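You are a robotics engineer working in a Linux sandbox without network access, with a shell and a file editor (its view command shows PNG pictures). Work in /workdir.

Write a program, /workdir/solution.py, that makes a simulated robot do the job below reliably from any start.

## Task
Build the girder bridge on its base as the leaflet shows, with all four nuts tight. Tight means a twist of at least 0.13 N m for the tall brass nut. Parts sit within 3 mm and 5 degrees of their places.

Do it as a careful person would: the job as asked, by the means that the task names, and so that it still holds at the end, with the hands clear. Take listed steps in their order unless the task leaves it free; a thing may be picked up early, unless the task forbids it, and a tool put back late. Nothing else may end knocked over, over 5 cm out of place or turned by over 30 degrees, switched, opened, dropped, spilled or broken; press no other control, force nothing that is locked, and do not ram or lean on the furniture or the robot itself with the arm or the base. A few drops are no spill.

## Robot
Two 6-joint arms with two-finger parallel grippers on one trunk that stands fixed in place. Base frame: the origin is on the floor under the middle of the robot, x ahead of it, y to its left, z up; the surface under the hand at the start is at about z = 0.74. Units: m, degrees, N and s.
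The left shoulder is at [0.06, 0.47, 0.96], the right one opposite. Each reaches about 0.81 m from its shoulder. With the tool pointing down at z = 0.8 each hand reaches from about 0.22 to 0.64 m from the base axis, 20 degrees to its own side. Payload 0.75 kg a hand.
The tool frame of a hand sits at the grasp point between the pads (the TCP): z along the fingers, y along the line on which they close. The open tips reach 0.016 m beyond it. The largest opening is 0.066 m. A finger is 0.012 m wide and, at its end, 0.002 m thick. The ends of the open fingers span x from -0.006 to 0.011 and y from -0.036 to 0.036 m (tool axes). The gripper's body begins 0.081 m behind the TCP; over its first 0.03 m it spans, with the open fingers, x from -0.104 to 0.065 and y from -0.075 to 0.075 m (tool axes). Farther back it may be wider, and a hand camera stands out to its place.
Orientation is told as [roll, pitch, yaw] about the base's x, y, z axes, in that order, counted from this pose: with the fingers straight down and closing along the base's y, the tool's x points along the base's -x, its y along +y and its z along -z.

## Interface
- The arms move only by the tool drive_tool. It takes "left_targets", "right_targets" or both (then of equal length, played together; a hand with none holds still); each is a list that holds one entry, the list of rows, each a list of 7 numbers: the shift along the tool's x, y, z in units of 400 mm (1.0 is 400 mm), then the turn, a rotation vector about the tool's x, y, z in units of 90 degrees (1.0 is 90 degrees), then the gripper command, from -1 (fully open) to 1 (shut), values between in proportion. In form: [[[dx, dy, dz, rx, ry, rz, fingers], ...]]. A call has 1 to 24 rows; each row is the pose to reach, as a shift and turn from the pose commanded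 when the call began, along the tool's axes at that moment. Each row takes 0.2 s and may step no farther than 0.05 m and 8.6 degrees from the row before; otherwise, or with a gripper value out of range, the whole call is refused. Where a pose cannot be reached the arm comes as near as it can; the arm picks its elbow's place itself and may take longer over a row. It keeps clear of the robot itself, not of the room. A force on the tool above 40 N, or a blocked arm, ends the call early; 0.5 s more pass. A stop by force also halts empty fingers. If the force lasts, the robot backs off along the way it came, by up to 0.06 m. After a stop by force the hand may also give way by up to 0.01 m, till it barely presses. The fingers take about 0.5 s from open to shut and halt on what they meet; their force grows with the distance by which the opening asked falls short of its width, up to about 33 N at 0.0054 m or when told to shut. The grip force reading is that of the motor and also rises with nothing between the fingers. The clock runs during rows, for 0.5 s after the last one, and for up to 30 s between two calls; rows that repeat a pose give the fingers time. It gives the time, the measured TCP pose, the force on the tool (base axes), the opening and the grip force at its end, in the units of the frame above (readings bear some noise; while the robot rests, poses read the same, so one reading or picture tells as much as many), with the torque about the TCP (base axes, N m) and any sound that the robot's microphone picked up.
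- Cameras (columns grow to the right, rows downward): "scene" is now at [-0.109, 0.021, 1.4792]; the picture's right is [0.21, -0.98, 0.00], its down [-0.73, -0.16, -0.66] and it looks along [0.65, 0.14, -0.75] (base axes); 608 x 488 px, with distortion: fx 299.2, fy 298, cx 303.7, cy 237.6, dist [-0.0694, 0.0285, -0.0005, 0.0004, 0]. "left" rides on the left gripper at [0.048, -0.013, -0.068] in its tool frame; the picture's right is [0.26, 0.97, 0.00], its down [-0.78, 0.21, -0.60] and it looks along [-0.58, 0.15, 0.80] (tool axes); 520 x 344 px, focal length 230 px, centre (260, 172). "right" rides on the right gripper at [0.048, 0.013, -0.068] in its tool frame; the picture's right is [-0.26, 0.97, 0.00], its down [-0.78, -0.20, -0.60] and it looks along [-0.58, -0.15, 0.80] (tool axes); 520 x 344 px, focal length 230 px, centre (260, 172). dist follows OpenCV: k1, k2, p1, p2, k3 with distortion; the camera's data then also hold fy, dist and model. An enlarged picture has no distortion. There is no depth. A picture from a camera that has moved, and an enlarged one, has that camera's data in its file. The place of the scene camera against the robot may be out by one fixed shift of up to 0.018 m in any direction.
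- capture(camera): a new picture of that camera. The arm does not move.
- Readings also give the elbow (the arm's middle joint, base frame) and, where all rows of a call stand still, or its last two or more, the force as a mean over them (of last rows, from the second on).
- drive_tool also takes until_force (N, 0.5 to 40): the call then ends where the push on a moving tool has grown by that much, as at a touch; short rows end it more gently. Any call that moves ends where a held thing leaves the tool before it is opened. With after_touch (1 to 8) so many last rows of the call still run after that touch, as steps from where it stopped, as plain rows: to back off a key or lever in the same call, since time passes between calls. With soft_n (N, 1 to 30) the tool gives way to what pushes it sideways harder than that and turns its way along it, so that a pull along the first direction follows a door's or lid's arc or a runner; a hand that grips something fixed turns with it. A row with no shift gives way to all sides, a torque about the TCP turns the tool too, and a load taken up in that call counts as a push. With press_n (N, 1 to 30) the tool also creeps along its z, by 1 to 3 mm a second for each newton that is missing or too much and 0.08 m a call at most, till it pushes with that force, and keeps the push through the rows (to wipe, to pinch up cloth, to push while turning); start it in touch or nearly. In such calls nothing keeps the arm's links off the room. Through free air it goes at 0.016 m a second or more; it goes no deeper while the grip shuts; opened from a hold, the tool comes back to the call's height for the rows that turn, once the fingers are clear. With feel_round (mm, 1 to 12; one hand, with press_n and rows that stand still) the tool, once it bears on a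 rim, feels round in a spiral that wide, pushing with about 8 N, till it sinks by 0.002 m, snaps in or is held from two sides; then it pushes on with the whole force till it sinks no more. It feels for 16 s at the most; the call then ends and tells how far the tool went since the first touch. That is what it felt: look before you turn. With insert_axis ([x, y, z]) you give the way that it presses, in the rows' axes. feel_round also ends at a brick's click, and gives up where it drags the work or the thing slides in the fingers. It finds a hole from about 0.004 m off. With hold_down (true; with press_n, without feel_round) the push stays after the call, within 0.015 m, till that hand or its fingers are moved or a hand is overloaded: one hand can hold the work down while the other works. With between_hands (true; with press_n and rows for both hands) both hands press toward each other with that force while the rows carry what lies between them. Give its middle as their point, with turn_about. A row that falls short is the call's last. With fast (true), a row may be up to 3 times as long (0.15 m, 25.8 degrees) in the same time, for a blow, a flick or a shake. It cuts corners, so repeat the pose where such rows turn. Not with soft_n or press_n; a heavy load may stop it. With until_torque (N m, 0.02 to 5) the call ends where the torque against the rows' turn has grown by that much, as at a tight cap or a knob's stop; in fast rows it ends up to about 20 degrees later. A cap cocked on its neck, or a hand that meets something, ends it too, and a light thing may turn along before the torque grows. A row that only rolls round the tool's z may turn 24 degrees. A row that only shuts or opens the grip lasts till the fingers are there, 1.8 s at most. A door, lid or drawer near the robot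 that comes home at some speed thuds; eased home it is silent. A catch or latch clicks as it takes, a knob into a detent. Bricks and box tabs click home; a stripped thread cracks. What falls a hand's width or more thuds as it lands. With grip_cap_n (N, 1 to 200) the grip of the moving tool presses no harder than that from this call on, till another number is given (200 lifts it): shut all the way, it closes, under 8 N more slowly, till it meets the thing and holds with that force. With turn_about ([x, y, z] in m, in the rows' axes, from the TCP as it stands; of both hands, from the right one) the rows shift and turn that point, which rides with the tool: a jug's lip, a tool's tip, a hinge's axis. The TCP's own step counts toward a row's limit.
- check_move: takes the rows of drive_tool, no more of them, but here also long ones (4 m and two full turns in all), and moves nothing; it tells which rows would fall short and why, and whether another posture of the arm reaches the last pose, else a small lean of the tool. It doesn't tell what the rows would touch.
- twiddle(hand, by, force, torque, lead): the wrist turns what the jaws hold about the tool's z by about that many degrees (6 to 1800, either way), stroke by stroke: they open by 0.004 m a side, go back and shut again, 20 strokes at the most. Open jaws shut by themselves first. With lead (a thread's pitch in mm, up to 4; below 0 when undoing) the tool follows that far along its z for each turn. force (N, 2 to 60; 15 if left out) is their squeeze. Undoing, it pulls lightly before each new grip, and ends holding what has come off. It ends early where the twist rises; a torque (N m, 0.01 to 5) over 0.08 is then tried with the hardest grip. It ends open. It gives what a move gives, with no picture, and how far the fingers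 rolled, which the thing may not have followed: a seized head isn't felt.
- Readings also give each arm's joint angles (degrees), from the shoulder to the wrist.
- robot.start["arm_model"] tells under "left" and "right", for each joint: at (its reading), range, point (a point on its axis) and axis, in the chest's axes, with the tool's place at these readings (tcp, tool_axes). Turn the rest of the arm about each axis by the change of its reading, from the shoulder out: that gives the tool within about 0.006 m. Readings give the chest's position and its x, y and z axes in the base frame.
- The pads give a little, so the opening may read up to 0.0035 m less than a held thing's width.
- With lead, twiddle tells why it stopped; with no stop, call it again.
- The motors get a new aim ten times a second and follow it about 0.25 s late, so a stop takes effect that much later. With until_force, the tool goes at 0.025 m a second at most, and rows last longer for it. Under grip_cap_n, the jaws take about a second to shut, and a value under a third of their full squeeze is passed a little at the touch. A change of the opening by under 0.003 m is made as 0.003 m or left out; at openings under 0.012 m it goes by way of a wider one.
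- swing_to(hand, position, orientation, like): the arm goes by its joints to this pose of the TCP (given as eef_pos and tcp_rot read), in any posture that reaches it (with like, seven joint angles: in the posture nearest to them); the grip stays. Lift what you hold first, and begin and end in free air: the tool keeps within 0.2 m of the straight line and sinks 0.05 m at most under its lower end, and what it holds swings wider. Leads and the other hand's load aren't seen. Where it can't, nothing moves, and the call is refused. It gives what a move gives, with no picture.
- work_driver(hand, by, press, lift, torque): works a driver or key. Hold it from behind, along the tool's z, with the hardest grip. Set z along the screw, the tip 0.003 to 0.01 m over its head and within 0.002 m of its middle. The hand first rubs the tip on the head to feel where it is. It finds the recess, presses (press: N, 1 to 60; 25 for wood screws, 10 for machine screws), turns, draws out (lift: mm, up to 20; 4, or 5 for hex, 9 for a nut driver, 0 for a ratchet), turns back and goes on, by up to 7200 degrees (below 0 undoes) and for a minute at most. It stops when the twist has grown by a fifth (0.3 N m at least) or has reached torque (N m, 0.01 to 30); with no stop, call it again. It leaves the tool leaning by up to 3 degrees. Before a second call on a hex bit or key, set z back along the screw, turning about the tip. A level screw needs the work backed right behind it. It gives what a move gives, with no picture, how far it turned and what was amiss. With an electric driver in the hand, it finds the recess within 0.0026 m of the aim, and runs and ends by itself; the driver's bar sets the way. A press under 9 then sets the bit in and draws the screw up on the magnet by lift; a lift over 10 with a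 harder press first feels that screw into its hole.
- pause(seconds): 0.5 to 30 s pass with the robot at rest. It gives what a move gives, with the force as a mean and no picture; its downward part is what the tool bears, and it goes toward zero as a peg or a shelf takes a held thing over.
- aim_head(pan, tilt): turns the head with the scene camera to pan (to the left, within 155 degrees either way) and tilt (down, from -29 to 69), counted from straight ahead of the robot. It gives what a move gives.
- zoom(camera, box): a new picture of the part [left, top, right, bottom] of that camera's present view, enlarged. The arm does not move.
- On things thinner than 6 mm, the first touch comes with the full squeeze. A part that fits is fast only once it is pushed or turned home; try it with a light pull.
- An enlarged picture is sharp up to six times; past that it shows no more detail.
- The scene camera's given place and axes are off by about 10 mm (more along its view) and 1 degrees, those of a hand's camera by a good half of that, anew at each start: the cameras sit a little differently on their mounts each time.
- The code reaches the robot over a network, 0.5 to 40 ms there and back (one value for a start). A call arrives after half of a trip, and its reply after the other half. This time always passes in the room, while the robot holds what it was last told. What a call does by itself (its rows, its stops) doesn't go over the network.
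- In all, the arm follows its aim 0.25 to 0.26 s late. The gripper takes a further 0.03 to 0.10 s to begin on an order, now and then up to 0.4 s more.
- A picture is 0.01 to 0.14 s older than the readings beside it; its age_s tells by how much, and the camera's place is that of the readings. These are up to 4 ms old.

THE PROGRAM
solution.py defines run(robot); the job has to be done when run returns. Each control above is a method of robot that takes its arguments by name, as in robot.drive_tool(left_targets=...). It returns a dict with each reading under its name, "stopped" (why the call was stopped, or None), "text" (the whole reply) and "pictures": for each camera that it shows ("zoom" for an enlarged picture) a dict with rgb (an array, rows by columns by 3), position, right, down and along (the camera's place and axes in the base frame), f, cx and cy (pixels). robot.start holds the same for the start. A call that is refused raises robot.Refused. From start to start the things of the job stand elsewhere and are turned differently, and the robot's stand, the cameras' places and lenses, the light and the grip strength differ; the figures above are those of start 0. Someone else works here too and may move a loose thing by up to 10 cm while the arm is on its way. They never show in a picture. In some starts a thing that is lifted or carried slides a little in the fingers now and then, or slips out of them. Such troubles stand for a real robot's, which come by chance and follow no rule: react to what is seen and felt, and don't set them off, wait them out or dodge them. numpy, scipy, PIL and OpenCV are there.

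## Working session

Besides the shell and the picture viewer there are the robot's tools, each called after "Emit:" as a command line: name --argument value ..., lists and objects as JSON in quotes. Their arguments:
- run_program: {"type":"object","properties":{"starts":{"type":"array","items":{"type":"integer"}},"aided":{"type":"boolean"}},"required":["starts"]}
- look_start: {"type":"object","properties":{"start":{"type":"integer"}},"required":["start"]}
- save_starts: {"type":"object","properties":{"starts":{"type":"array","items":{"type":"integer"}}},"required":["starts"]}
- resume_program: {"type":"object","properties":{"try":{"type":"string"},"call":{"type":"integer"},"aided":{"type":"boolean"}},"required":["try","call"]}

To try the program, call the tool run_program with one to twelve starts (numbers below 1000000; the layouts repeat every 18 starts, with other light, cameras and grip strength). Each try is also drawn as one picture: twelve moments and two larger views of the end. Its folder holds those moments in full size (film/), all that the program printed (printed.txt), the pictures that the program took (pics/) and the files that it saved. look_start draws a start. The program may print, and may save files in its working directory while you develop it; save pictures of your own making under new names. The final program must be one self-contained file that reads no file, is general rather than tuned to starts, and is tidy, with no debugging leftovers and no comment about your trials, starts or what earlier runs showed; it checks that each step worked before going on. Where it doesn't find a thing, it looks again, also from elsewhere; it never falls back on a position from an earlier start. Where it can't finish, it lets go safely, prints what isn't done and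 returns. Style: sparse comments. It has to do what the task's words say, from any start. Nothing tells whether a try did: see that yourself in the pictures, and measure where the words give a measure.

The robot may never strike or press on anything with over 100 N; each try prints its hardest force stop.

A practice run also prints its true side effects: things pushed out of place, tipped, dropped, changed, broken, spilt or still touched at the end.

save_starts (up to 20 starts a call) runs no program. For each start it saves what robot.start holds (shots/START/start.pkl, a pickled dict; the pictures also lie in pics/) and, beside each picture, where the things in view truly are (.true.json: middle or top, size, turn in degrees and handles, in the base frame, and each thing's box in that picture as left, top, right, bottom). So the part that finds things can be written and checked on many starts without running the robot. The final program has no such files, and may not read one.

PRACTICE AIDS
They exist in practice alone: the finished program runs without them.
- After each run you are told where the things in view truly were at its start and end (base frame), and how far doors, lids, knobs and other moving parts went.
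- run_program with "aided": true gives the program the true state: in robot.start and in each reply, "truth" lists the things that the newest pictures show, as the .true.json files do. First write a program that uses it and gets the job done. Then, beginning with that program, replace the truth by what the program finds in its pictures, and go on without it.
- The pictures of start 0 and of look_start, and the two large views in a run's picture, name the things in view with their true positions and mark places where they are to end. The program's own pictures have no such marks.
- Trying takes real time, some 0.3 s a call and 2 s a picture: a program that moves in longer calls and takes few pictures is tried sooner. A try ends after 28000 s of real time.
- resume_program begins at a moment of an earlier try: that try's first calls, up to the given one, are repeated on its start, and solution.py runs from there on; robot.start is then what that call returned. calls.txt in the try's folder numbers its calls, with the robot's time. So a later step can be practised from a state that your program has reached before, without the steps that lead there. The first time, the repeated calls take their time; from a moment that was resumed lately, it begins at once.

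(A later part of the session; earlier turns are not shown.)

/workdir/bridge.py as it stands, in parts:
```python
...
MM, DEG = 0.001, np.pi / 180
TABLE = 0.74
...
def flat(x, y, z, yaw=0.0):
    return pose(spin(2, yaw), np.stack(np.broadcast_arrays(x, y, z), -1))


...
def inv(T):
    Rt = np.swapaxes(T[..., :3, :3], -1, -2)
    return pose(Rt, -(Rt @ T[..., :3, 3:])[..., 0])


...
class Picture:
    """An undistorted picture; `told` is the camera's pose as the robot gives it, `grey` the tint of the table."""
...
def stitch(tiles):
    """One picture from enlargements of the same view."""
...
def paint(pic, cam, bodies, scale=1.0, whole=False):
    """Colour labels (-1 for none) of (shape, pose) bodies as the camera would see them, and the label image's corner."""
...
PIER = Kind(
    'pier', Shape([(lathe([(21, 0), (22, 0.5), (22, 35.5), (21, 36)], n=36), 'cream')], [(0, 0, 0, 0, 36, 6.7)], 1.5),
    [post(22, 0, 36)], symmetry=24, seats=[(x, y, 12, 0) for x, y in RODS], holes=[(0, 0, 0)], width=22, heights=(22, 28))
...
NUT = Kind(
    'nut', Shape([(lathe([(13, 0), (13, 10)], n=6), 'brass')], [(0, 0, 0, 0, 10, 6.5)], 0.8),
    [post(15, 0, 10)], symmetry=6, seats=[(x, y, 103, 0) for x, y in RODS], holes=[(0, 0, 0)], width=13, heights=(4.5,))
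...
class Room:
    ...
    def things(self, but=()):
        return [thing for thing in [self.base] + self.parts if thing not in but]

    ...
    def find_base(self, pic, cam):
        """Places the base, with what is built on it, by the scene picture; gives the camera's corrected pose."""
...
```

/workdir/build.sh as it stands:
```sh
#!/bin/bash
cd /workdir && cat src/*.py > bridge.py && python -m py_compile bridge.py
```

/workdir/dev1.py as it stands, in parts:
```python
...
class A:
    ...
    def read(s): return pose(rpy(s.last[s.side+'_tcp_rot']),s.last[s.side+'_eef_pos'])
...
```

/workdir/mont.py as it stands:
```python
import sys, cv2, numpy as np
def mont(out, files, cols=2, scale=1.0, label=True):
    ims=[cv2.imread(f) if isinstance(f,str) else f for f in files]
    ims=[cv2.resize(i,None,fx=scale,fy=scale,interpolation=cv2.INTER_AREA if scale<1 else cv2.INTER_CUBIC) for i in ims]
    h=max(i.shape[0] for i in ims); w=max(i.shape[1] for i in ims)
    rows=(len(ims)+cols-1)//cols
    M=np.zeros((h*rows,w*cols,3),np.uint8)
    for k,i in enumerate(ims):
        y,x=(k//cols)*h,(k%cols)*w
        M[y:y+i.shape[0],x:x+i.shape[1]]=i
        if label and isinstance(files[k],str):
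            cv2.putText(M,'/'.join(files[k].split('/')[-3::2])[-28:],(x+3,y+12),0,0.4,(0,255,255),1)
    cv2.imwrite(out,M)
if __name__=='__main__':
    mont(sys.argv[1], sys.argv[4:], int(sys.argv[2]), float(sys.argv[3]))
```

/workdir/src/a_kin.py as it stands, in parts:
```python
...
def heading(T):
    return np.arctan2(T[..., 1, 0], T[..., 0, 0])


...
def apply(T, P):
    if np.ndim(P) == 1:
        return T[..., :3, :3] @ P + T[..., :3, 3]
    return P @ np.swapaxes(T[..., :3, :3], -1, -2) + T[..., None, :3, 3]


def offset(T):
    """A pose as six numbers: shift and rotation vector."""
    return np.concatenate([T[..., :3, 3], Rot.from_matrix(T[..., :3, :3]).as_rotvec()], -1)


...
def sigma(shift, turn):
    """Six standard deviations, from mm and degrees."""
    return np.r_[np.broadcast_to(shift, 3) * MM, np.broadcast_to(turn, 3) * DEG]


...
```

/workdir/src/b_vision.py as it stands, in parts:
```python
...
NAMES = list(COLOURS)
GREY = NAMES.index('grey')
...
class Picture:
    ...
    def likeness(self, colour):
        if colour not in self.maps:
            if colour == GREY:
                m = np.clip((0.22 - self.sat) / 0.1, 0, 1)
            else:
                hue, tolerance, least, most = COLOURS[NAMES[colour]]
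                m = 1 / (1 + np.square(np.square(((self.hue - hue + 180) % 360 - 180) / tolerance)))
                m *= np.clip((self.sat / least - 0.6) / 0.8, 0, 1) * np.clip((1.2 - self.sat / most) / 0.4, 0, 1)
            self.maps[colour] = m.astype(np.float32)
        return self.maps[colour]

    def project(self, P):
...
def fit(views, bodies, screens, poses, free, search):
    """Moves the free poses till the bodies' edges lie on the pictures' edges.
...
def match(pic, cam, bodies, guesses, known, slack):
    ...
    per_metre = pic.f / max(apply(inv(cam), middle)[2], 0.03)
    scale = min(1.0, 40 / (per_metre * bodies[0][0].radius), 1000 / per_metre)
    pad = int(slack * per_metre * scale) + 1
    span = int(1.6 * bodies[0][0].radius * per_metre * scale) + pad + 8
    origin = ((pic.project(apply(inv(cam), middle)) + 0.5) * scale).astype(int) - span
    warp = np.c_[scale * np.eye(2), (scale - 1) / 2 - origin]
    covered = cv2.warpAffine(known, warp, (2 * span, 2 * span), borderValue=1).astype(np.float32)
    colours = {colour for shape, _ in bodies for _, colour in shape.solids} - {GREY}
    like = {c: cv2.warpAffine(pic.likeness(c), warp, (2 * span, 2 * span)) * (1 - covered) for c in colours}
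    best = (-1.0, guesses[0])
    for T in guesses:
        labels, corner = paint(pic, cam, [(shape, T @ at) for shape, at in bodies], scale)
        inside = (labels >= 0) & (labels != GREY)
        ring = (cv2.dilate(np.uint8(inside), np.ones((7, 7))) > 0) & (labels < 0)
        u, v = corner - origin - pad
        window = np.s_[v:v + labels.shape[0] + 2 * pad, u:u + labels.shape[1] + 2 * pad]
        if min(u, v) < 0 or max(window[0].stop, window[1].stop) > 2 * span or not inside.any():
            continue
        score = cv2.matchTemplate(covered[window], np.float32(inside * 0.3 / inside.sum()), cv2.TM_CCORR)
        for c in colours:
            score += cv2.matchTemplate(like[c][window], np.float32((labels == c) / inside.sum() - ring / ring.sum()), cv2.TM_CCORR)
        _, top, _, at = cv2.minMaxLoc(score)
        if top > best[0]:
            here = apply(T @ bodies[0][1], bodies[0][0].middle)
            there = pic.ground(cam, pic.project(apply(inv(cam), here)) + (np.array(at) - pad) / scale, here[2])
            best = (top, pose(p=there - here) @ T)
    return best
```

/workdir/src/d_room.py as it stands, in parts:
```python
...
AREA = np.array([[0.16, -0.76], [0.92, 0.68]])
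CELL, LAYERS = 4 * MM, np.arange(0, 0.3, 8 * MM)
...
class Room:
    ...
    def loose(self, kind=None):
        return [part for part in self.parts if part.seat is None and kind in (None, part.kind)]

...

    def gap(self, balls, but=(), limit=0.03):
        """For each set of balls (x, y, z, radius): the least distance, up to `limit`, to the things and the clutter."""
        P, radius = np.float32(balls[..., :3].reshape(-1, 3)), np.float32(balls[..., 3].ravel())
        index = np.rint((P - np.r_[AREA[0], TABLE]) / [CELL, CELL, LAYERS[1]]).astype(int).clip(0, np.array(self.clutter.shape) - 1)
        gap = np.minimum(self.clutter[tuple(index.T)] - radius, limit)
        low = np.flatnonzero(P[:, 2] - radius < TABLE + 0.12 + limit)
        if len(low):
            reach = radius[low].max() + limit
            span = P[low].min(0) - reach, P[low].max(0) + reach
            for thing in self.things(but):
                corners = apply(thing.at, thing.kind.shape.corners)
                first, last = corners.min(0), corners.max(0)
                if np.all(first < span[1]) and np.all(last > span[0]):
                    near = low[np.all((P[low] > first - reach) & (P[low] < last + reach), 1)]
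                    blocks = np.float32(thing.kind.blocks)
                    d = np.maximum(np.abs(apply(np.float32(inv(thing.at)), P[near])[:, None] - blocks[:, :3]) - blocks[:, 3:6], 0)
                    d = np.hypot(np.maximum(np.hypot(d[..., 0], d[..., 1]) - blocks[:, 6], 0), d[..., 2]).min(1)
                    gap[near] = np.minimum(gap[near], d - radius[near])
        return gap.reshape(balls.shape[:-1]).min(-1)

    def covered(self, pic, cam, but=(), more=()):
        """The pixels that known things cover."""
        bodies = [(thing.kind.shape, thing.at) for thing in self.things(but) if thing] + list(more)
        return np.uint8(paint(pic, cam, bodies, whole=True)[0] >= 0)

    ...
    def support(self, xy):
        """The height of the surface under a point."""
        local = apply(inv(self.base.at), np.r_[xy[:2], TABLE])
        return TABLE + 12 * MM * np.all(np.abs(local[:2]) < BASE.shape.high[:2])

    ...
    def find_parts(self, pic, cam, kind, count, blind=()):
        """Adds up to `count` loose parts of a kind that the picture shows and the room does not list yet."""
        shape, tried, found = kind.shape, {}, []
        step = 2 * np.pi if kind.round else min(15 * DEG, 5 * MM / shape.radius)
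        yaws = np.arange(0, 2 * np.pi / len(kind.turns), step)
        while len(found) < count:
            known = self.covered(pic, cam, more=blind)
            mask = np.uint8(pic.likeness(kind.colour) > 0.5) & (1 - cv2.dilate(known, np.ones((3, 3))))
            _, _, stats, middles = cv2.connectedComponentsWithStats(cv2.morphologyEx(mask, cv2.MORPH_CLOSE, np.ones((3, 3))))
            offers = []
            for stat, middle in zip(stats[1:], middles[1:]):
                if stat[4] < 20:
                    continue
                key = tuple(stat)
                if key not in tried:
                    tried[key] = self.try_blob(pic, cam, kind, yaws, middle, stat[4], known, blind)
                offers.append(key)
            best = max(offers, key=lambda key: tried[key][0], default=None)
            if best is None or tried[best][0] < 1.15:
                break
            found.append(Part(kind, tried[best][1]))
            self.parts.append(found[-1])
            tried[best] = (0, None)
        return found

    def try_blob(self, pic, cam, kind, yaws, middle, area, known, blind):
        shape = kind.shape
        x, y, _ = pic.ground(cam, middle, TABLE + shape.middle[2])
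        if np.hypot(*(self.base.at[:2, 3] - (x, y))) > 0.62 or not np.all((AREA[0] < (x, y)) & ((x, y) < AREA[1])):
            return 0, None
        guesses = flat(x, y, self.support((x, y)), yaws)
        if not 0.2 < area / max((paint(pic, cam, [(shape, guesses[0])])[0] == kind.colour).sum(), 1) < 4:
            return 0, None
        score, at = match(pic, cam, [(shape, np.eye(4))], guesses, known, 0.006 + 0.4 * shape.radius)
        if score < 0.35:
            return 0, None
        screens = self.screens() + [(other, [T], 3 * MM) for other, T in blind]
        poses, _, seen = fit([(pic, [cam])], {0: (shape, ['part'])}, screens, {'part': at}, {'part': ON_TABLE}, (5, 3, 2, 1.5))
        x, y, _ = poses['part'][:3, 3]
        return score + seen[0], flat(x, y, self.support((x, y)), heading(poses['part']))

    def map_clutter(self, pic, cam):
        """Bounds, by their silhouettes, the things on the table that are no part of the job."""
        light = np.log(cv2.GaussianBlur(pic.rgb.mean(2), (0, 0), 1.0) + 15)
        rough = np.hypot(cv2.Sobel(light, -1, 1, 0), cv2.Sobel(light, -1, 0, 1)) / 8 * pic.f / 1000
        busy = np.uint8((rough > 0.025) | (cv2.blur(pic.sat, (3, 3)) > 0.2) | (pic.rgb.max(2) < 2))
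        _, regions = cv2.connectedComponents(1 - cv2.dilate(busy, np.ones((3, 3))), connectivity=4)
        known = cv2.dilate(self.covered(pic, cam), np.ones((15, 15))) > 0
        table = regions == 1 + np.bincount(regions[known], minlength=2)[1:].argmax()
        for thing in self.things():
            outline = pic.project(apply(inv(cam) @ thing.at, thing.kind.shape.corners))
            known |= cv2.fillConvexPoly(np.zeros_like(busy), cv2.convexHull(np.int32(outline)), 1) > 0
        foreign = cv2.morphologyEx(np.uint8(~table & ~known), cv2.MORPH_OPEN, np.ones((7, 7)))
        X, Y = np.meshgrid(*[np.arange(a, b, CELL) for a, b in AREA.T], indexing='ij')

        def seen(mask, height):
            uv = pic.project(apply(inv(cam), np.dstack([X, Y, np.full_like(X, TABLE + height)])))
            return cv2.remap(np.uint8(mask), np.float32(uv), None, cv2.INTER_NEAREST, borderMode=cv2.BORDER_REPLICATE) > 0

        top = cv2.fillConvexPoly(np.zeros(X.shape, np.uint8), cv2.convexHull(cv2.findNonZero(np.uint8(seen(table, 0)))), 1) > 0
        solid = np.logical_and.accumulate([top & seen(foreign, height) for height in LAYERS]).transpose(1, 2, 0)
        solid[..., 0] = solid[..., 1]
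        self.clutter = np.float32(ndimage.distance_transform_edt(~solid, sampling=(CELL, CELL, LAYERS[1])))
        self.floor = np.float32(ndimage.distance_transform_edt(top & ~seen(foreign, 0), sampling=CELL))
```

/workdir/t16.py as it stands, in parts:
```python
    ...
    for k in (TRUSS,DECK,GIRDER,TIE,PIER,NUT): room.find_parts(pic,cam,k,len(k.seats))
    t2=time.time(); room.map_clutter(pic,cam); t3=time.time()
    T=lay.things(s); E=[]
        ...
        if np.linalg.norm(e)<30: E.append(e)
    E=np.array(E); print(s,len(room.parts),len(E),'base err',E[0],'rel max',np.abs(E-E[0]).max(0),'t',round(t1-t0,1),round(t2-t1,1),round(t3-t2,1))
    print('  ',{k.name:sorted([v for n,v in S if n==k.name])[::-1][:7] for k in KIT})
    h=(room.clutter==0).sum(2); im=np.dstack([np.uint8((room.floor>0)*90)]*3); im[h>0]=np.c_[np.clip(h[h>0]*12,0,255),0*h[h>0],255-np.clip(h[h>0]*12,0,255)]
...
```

View /workdir/v/a.png

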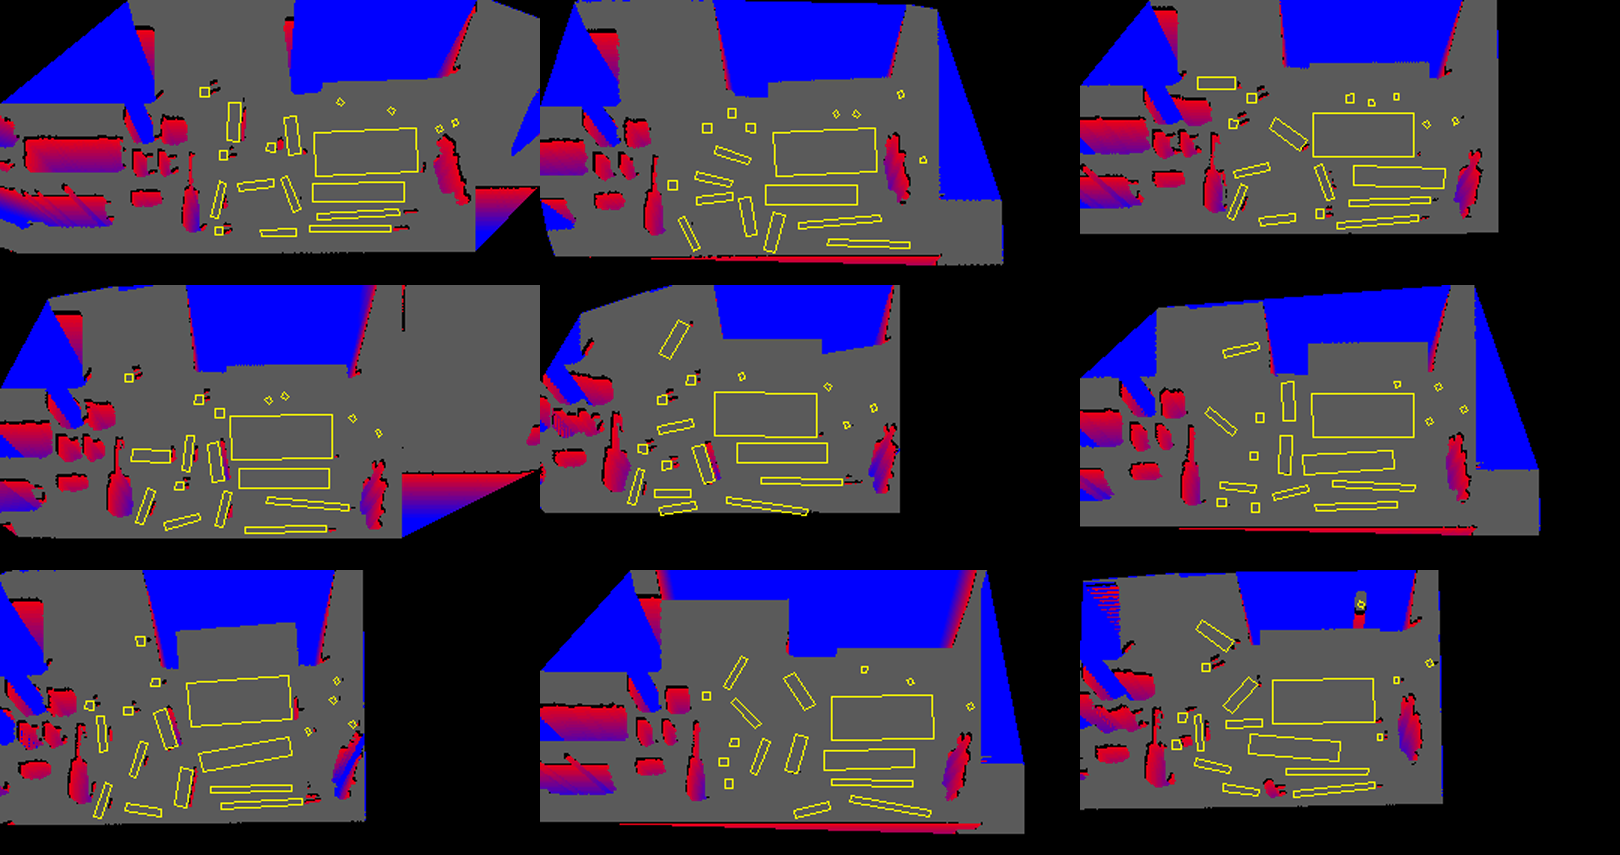

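View /workdir/v/s16.png

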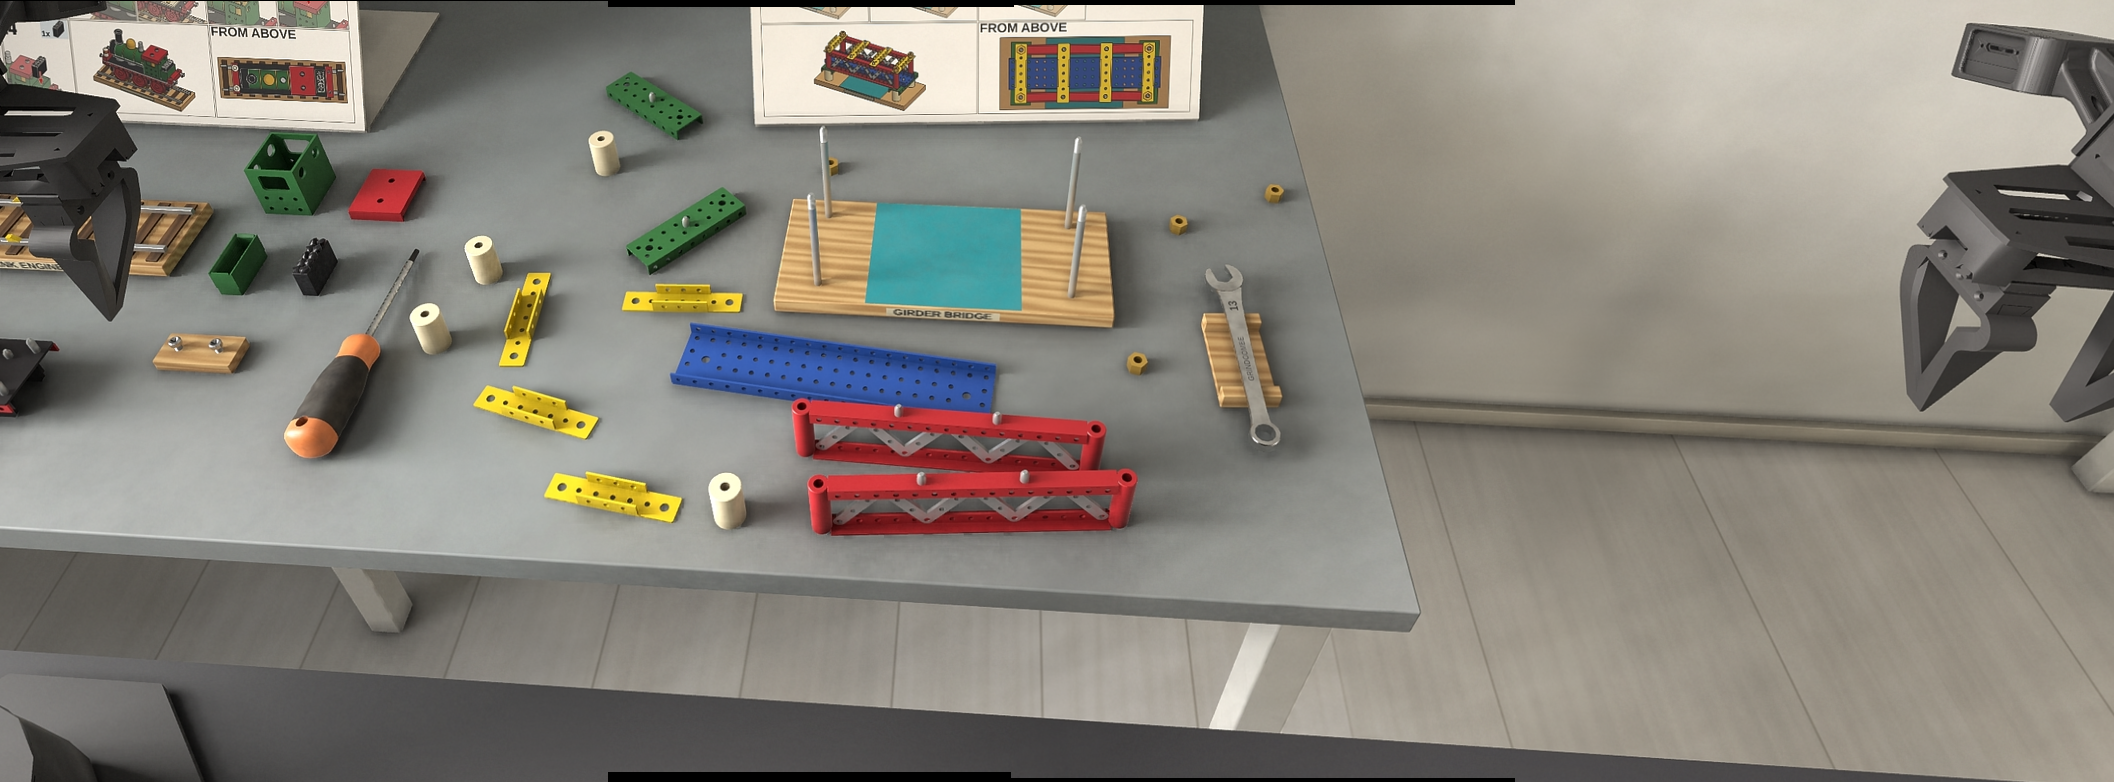

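```bash
cd /workdir && cat > t17.py <<'E'
import pickle,sys,time,lay
from bridge import *
np.set_printoptions(precision=2,suppress=True,linewidth=170)
NM={'pier':'cream pier','girder':'green cross girder','deck':'blue bridge deck','truss':'red side truss','tie':'yellow top tie','nut':'tall brass nut','base':'bridge base'}
for s in (3,4,7,9,10,12,14,15,16):
    sc,Z,out,txt=pickle.load(open(f'runs/012_start{s}/log.pkl','rb'))
    pic=Picture(stitch(Z)); room=Room(); cam=room.find_base(pic,pic.told)
    T=lay.things(s); sh=room.base.at[:2,3]-T[0]['centre'][:2]; o=[]
    for k in (PIER,NUT):
      for t in T:
        if t['name']==NM[k.name]:
            L=paint(pic,cam,[(k.shape,flat(*(t['centre'][:2]+sh),TABLE))],whole=True)[0]>=0
            L=cv2.erode(np.uint8(L),np.ones((5,5)))>0
            o.append(f"{k.name[0]} h{np.percentile(pic.hue[L],[15,85]).round()} s{np.percentile(pic.sat[L],[15,85])}")
    print(s,pic.grey,*o)
E
python t17.py
```

```text
3 [-0.02  0.  ] p h[-12. -11.] s[0.17 0.22] p h[-13. -11.] s[0.17 0.23] p h[-15. -12.] s[0.17 0.22] p h[-13. -11.] s[0.17 0.23] n h[-16. -14.] s[0.48 0.72] n h[-16. -13.] s[0.44 0.71]
4 [ 0.02 -0.01] p h[-14. -11.] s[0.15 0.22] p h[-14. -11.] s[0.15 0.21] p h[-13. -10.] s[0.15 0.21] p h[-14. -11.] s[0.15 0.21] n h[-16. -13.] s[0.51 0.75] n h[-16. -13.] s[0.53 0.75]
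7 [-0.02 -0.01] p h[-18. -14.] s[0.12 0.16] p h[-15.  -7.] s[0.11 0.17] p h[-17. -13.] s[0.12 0.16] p h[-17. -14.] s[0.12 0.17] n h[-17. -14.] s[0.42 0.72] n h[-17. -15.] s[0.53 0.7 ]
9 [ 0.05 -0.01] p h[-14. -12.] s[0.15 0.23] p h[-14. -11.] s[0.14 0.23] p h[-13. -10.] s[0.14 0.24] p h[-14. -12.] s[0.14 0.21] n h[-17. -14.] s[0.5  0.77] n h[-16. -13.] s[0.47 0.75]
10 [-0.02 -0.01] p h[-17. -13.] s[0.16 0.23] p h[-15. -13.] s[0.16 0.23] p h[-15. -13.] s[0.16 0.23] p h[-17. -14.] s[0.16 0.21] n h[-17. -13.] s[0.42 0.71] n h[-16. -13.] s[0.45 0.72]
12 [ 0.01 -0.02] p h[-19. -12.] s[0.1  0.21] p h[-15. -12.] s[0.15 0.2 ] p h[-17. -12.] s[0.08 0.21] p h[-20. -12.] s[0.13 0.2 ] n h[-16. -14.] s[0.51 0.74] n h[-16. -15.] s[0.55 0.75]
14 [ 0.04 -0.  ] p h[-16. -13.] s[0.13 0.21] p h[-17. -14.] s[0.13 0.21] p h[-22. -14.] s[0.07 0.23] p h[-18. -13.] s[0.1 0.2] n h[-17. -14.] s[0.57 0.72] n h[-17. -15.] s[0.58 0.71]
15 [-0.02 -0.01] p h[-13. -10.] s[0.16 0.2 ] p h[-13. -10.] s[0.16 0.21] p h[-13. -10.] s[0.16 0.19] p h[-13. -11.] s[0.17 0.2 ] n h[-16. -13.] s[0.43 0.74] n h[-16. -13.] s[0.49 0.75]
16 [ 0.06 -0.02] p h[-46. -15.] s[0.06 0.25] p h[-51. -14.] s[0.04 0.21] p h[-53. -15.] s[0.06 0.18] p h[-60.  -5.] s[0.03 0.16] n h[-17. -16.] s[0.54 0.73] n h[-17. -15.] s[0.43 0.67]
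```

```bash
cd /workdir && python - <<'E'
import re
p='src/b_vision.py'; s=open(p).read()
s=s.replace("""np.clip((1.2 - self.sat / most) / 0.4, 0, 1)
""","""np.clip((1.2 - self.sat / most) / 0.4, 0, 1)
                if NAMES[colour] == 'cream':  # overexposure washes it out
                    m = np.maximum(m, np.clip((self.rgb[..., :2].max(2) - 240) / 10, 0, 1) * self.likeness(GREY))
""")
s=s.replace("""    like = {c: cv2.warpAffine(pic.likeness(c), warp, (2 * span, 2 * span)) * (1 - covered) for c in colours}
""","""    like = {c: cv2.warpAffine(pic.likeness(c), warp, (2 * span, 2 * span)) * (1 - covered) for c in colours | {GREY}}
    strange = np.maximum(1 - covered - like[GREY], sum(like[c] for c in colours))
""")
s=s.replace("""        score = cv2.matchTemplate(covered[window], np.float32(inside * 0.3 / inside.sum()), cv2.TM_CCORR)
        for c in colours:
            score += cv2.matchTemplate(like[c][window], np.float32((labels == c) / inside.sum() - ring / ring.sum()), cv2.TM_CCORR)
""","""
        def total(image, template):
            return cv2.matchTemplate(image[window], np.float32(template), cv2.TM_CCORR)

        score = sum(total(like[c], labels == c) for c in colours) / (inside.sum() - 0.75 * total(covered, inside))
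        score -= 0.7 * total(strange, ring) / ring.sum()
""")
s=s.replace("ring = (cv2.dilate(np.uint8(inside), np.ones((7, 7))) > 0) & (labels < 0)","ring = cv2.dilate(np.uint8(inside), np.ones((11, 11))) > cv2.dilate(np.uint8(labels >= 0), np.ones((3, 3)))")
open(p,'w').write(s)
p='src/d_room.py'; s=open(p).read()
s=s.replace("(rough > 0.025)","(rough > 0.045)")
s=s.replace("""        for thing in self.things():
            outline""","""        for thing in self.parts:
            outline""")
s=s.replace("""        solid[..., 0] = solid[..., 1]
""","""        solid[..., 0] = solid[..., 1]
        solid[Y < min(thing.at[1, 3] for thing in self.things()) - 0.01] &= LAYERS < 0.04  # past the table's end, the wall would pass for a thing
""")
s=s.replace("""    def map_clutter(self""","""    def refine(self, pic, cam):
        \"\"\"Corrects the scene camera by all that stands upright on the table.\"\"\"
        things = dict(enumerate([self.base] + self.loose()))
        free = {n: sigma((20, 20, 0.01), (0.01, 0.01, 5)) for n in map(str, things)}
        poses = {str(n): thing.at for n, thing in things.items()}
        bodies = {n: (thing.kind.shape, [str(n)]) for n, thing in things.items()}
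        poses, _, _ = fit([(pic, ['camera'])], bodies, [], dict(poses, camera=cam), dict(free, camera=sigma((6, 6, 15), 1)), (2, 2, 2))
        for n, thing in things.items():
            thing.at = poses[str(n)]
        return poses['camera']

    def map_clutter(self""")
open(p,'w').write(s)
s=open('t16.py').read()
s=s.replace("    t2=time.time()","    cam=room.refine(pic,cam); t2=time.time()").replace("round(t3-t2,1))","round(t3-t2,1),offset(inv(pic.told)@cam)*np.r_[[1e3]*3,[1/DEG]*3])")
open('t16.py','w').write(s)
E
./build.sh; python t16.py 3 4 7 9 10 12 14 15 16
```

```text
3 17 16 base err [-3.6 -2. ] rel max [3.2 2.8] t 0.8 2.4 0.6 [ 1.7  0.2 -0.5  0.  -0.4  0.4]
   {'pier': [1.97, 1.93, 1.93, 1.92, 0.67], 'girder': [1.75, 1.74, 1.02, 0.64], 'deck': [1.69], 'truss': [1.62, 1.33], 'tie': [1.87, 1.84, 1.84, 1.81], 'nut': [1.82, 1.81, 1.74, 1.57, 0.94, 0.78]}
4 17 16 base err [-11.9   3.9] rel max [3.6 0.9] t 0.6 2.3 0.4 [ 2.3 -0.4 20.1 -0.5 -0.7  0.8]
   {'pier': [1.95, 1.94, 1.94, 1.92], 'girder': [1.94, 1.92, 1.06, 0.59], 'deck': [1.84], 'truss': [1.65, 1.49], 'tie': [1.89, 1.86, 1.85, 1.77], 'nut': [1.8, 1.79, 1.78, 1.78, 0.86]}
7 17 16 base err [-2.9  3.6] rel max [4.1 0.8] t 0.8 2.4 0.6 [ 0.8  1.6  0.2  0.5  0.  -0. ]
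   {'pier': [1.88, 1.83, 1.81, 1.73], 'girder': [1.92, 1.87, 1.12, 0.79], 'deck': [1.61], 'truss': [1.53, 1.41], 'tie': [1.85, 1.82, 1.82, 1.81], 'nut': [1.87, 1.86, 1.76, 1.75, 1.02, 0.77]}
9 17 16 base err [-6.8 -4. ] rel max [3.6 9.5] t 0.6 2.4 0.5 [ 2.3 -0.3 15.9 -0.5 -0.2  0.2]
   {'pier': [1.91, 1.89, 1.87, 1.82, 0.94, 0.64], 'girder': [1.93, 1.91, 1.06, 0.65], 'deck': [1.34], 'truss': [1.62, 1.45], 'tie': [1.84, 1.79, 1.77, 1.68], 'nut': [1.88, 1.87, 1.84, 1.7, 0.79, 0.78]}
10 17 16 base err [11.3 10.6] rel max [5.3 1.5] t 0.8 2.2 0.5 [ 2.5 -0.5 28.5 -1.1 -0.2  0.2]
   {'pier': [1.94, 1.92, 1.9, 1.88, 0.83], 'girder': [1.92, 1.91, 1.17, 0.65], 'deck': [1.62], 'truss': [1.69, 1.55], 'tie': [1.86, 1.85, 1.84, 1.84], 'nut': [1.91, 1.9, 1.84, 1.82, 1.14, 1.01]}
12 17 16 base err [25.5 11.9] rel max [3.5 1.6] t 0.6 2.0 0.5 [ 3.3 -0.3 23.2 -1.2 -0.4  0.8]
   {'pier': [1.95, 1.91, 1.88, 1.86, 1.03, 1.03], 'girder': [1.91, 1.74, 1.02, 0.79], 'deck': [1.69], 'truss': [1.6, 1.49], 'tie': [1.88, 1.86, 1.85, 1.85], 'nut': [1.88, 1.86, 1.78, 1.71, 1.03]}
14 17 16 base err [-4.2 -1.6] rel max [7.  2.5] t 0.8 2.3 0.5 [  0.3  -0.8 -16.5   0.4  -0.2   0.4]
   {'pier': [1.93, 1.91, 1.89, 1.88], 'girder': [1.93, 1.91, 1.15, 0.63], 'deck': [1.69], 'truss': [1.68, 1.62], 'tie': [1.86, 1.82, 1.82, 1.77], 'nut': [1.9, 1.89, 1.89, 1.87, 1.16, 0.88]}
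15 16 16 base err [-4.4 -9.6] rel max [4.4 2.6] t 0.5 2.0 0.4 [ 1.7 -4.7 10.1 -1.3 -0.   0. ]
   {'pier': [1.97, 1.96, 1.96, 1.95], 'girder': [1.94, 1.8], 'deck': [1.59], 'truss': [1.63, 1.45], 'tie': [1.86, 1.83, 1.82, 1.82], 'nut': [1.78, 1.69, 1.67]}
16 16 16 base err [-8.4  7.1] rel max [8.1 3.6] t 0.6 2.2 0.5 [ 1.5  4.8  7.7  0.6 -0.1  0.2]
   {'pier': [1.83, 1.79, 1.79, 1.74], 'girder': [1.92, 1.75, 1.07, 0.86], 'deck': [1.81], 'truss': [1.56, 1.5], 'tie': [1.87, 1.87, 1.84, 1.84], 'nut': [1.69, 1.69, 1.67, 1.1, 0.97, 0.86]}
```

View /workdir/v/a.png

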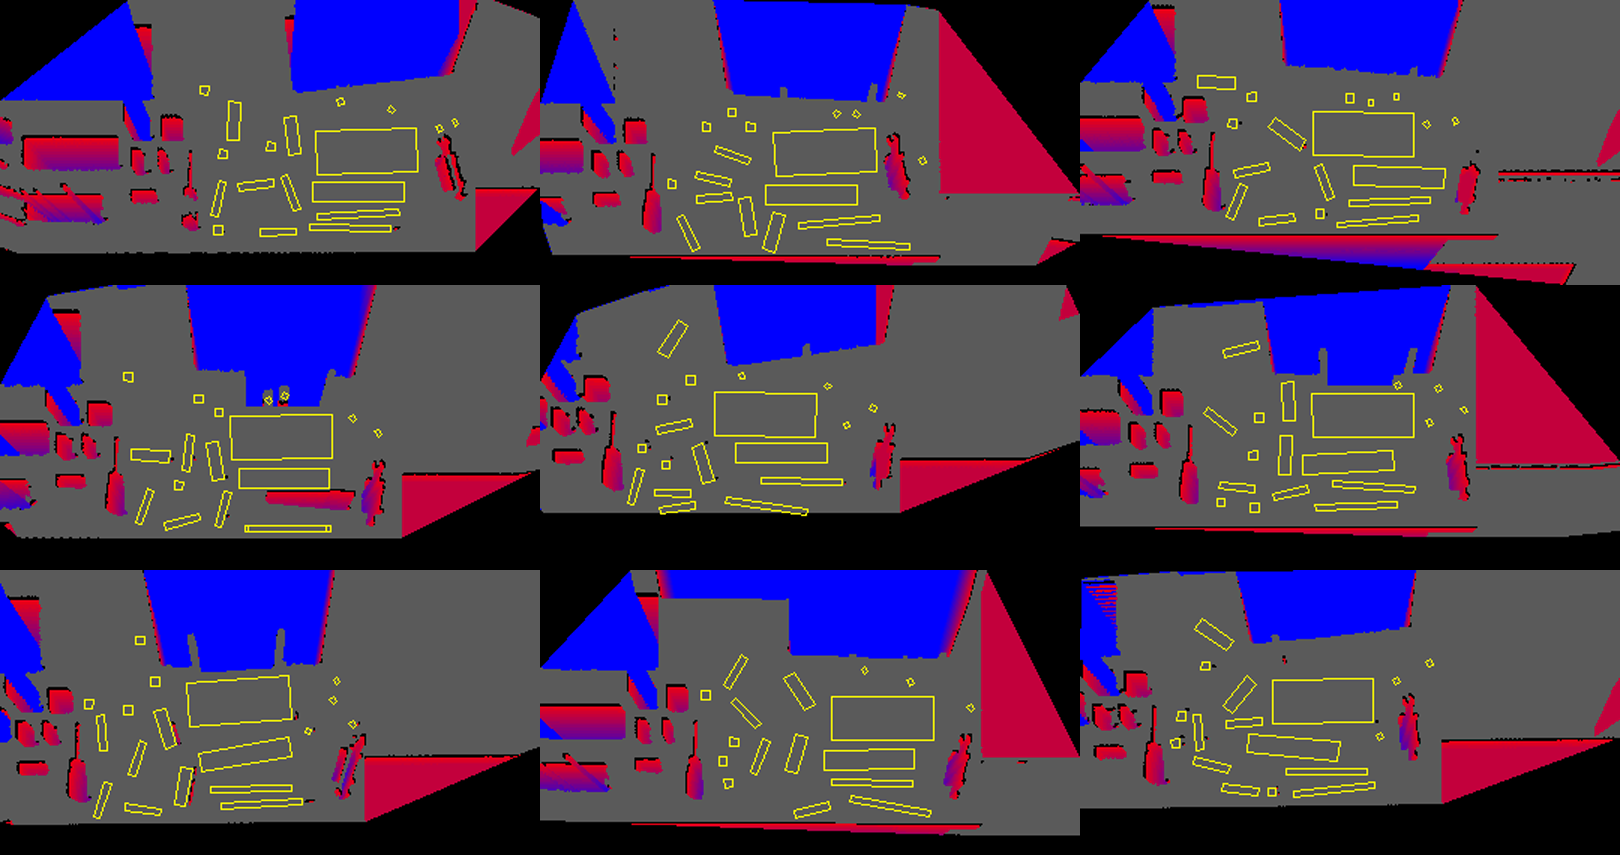

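```bash
cd /workdir && python - <<'E'
p='src/d_room.py'; s=open(p).read()
s=s.replace("tried[best][0] < 1.15","tried[best][0] < 1.25")
s=s.replace("""            tried[best] = (0, None)
""","""            tried = {key: offer for key, offer in tried.items() if offer[0] < 0.5}
""")
s=s.replace("""        x, y, _ = poses['part'][:3, 3]
        return score + seen[0], flat(x, y, self.support((x, y)), heading(poses['part']))
""","""        x, y, _ = poses['part'][:3, 3]
        at = flat(x, y, self.support((x, y)), heading(poses['part']))
        core = apply(at, kind.blocks[0, :3] + np.outer((-0.8, 0, 0.8), kind.blocks[0, 3:6] * (1, 0, 0)))
        return (score + seen[0], at) if self.gap(np.c_[core, np.zeros(3)], clutter=False) > MM else (0, None)
""")
s=s.replace("""    def gap(self, balls, but=(), limit=0.03):""","""    def gap(self, balls, but=(), limit=0.03, clutter=True):""")
s=s.replace("""        index = np.rint((P - np.r_[AREA[0], TABLE]) / [CELL, CELL, LAYERS[1]]).astype(int).clip(0, np.array(self.clutter.shape) - 1)
        gap = np.minimum(self.clutter[tuple(index.T)] - radius, limit)
""","""        gap = np.full(len(P), limit)
        if clutter:
            index = np.rint((P - np.r_[AREA[0], TABLE]) / [CELL, CELL, LAYERS[1]]).astype(int).clip(0, np.array(self.clutter.shape) - 1)
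            gap = np.minimum(self.clutter[tuple(index.T)] - radius, limit)
""")
a=s.index("        light = np.log(cv2"); b=s.index("        for thing in self.parts:\n            outline")
s=s[:a]+"""        light = np.log(cv2.GaussianBlur(pic.rgb.mean(2), (0, 0), 1.0) + 15)
        rough = np.hypot(cv2.Sobel(light, -1, 1, 0), cv2.Sobel(light, -1, 0, 1)) / 8 * pic.f / 1000
        covered = self.covered(pic, cam)
        known, around = (cv2.dilate(covered, np.ones((n, n))) > 0 for n in (15, 41))
        light -= np.median(light[around & ~known])
        busy = np.uint8((rough > 0.04) | (cv2.blur(pic.sat, (3, 3)) > 0.2) | (light < -0.6))
        count, regions = cv2.connectedComponents(1 - cv2.dilate(busy, np.ones((3, 3))), connectivity=4)
        border = np.bincount(regions[around], minlength=count)
        plain = (border > 100) & (np.abs(np.bincount(regions[around], light[around], count)) < 0.2 * border)
        table = plain[regions] & (regions > 0)
"""+s[b:]
open(p,'w').write(s)
s=open('t16.py').read()
s=s.replace("    print('  ',{k","    if s in (14,16): print([(p.kind.name[0],*(np.round(p.at[:2,3]*1e3).astype(int).tolist()),*np.round(e-E[0]).astype(int).tolist()) for p,e in zip(room.things(),E)])\n    if 0: print('  ',{k")
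open('t16.py','w').write(s)
E
./build.sh; python t16.py 3 4 7 9 10 12 14 15 16
```

```text
3 17 16 base err [-3.6 -2. ] rel max [3.2 2.8] t 0.9 3.4 0.5 [ 1.7  0.2 -0.5  0.  -0.4  0.4]
4 17 16 base err [-11.9   3.9] rel max [3.6 0.9] t 0.6 3.3 0.4 [ 2.3 -0.4 20.1 -0.5 -0.7  0.8]
7 17 16 base err [-2.9  3.6] rel max [4.1 0.8] t 0.7 3.0 0.5 [ 0.8  1.6  0.2  0.5  0.  -0. ]
9 17 16 base err [-7. -4.] rel max [3.6 1.3] t 0.6 3.2 0.4 [ 2.3 -1.  15.4 -0.6 -0.2  0.2]
10 17 16 base err [11.3 10.6] rel max [5.3 1.5] t 0.8 3.4 0.5 [ 2.5 -0.5 28.5 -1.1 -0.2  0.2]
12 17 16 base err [25.5 11.9] rel max [3.5 1.6] t 0.7 3.0 0.4 [ 3.3 -0.3 23.2 -1.2 -0.4  0.8]
14 17 16 base err [-4.2 -1.6] rel max [7.  2.5] t 0.9 3.1 0.5 [  0.3  -0.8 -16.5   0.4  -0.2   0.4]
[('b', 570, 41, 0, 0), ('t', 297, -18, -2, -2), ('t', 335, 10, -3, -1), ('d', 428, 26, -3, -1), ('g', 496, 239, -5, 0), ('g', 341, 192, -4, -2), ('t', 306, 407, -5, -2), ('t', 417, 312, -5, -1), ('t', 485, 409, -6, 0), ('t', 282, 299, -4, -1), ('p', 621, 266, -5, 1), ('p', 562, 443, -7, 0), ('p', 546, 339, -5, -1), ('p', 732, 306, -6, 1), ('n', 571, -209, -1, 1), ('n', 508, -260, 0, 0)]
15 16 16 base err [-4.4 -9.6] rel max [4.4 2.6] t 0.5 2.5 0.4 [ 1.7 -4.7 10.1 -1.3 -0.   0. ]
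16 16 16 base err [-8.4  7.1] rel max [8.1 3.6] t 0.6 3.1 0.4 [ 1.5  4.8  7.7  0.6 -0.1  0.2]
[('b', 570, 32, 0, 0), ('t', 334, 2, -1, -3), ('t', 382, 21, -2, -3), ('d', 447, 110, -3, -2), ('g', 588, 254, -6, 0), ('g', 747, 322, -8, 2), ('t', 400, 328, -6, -2), ('t', 512, 242, -5, -1), ('t', 334, 252, -5, -3), ('t', 487, 364, -6, -2), ('p', 457, 425, -7, -2), ('p', 530, 409, -7, -1), ('p', 664, 345, -8, 1), ('p', 327, 168, -3, -4), ('n', 475, -120, 0, 3), ('n', 670, -251, -1, 1)]
```

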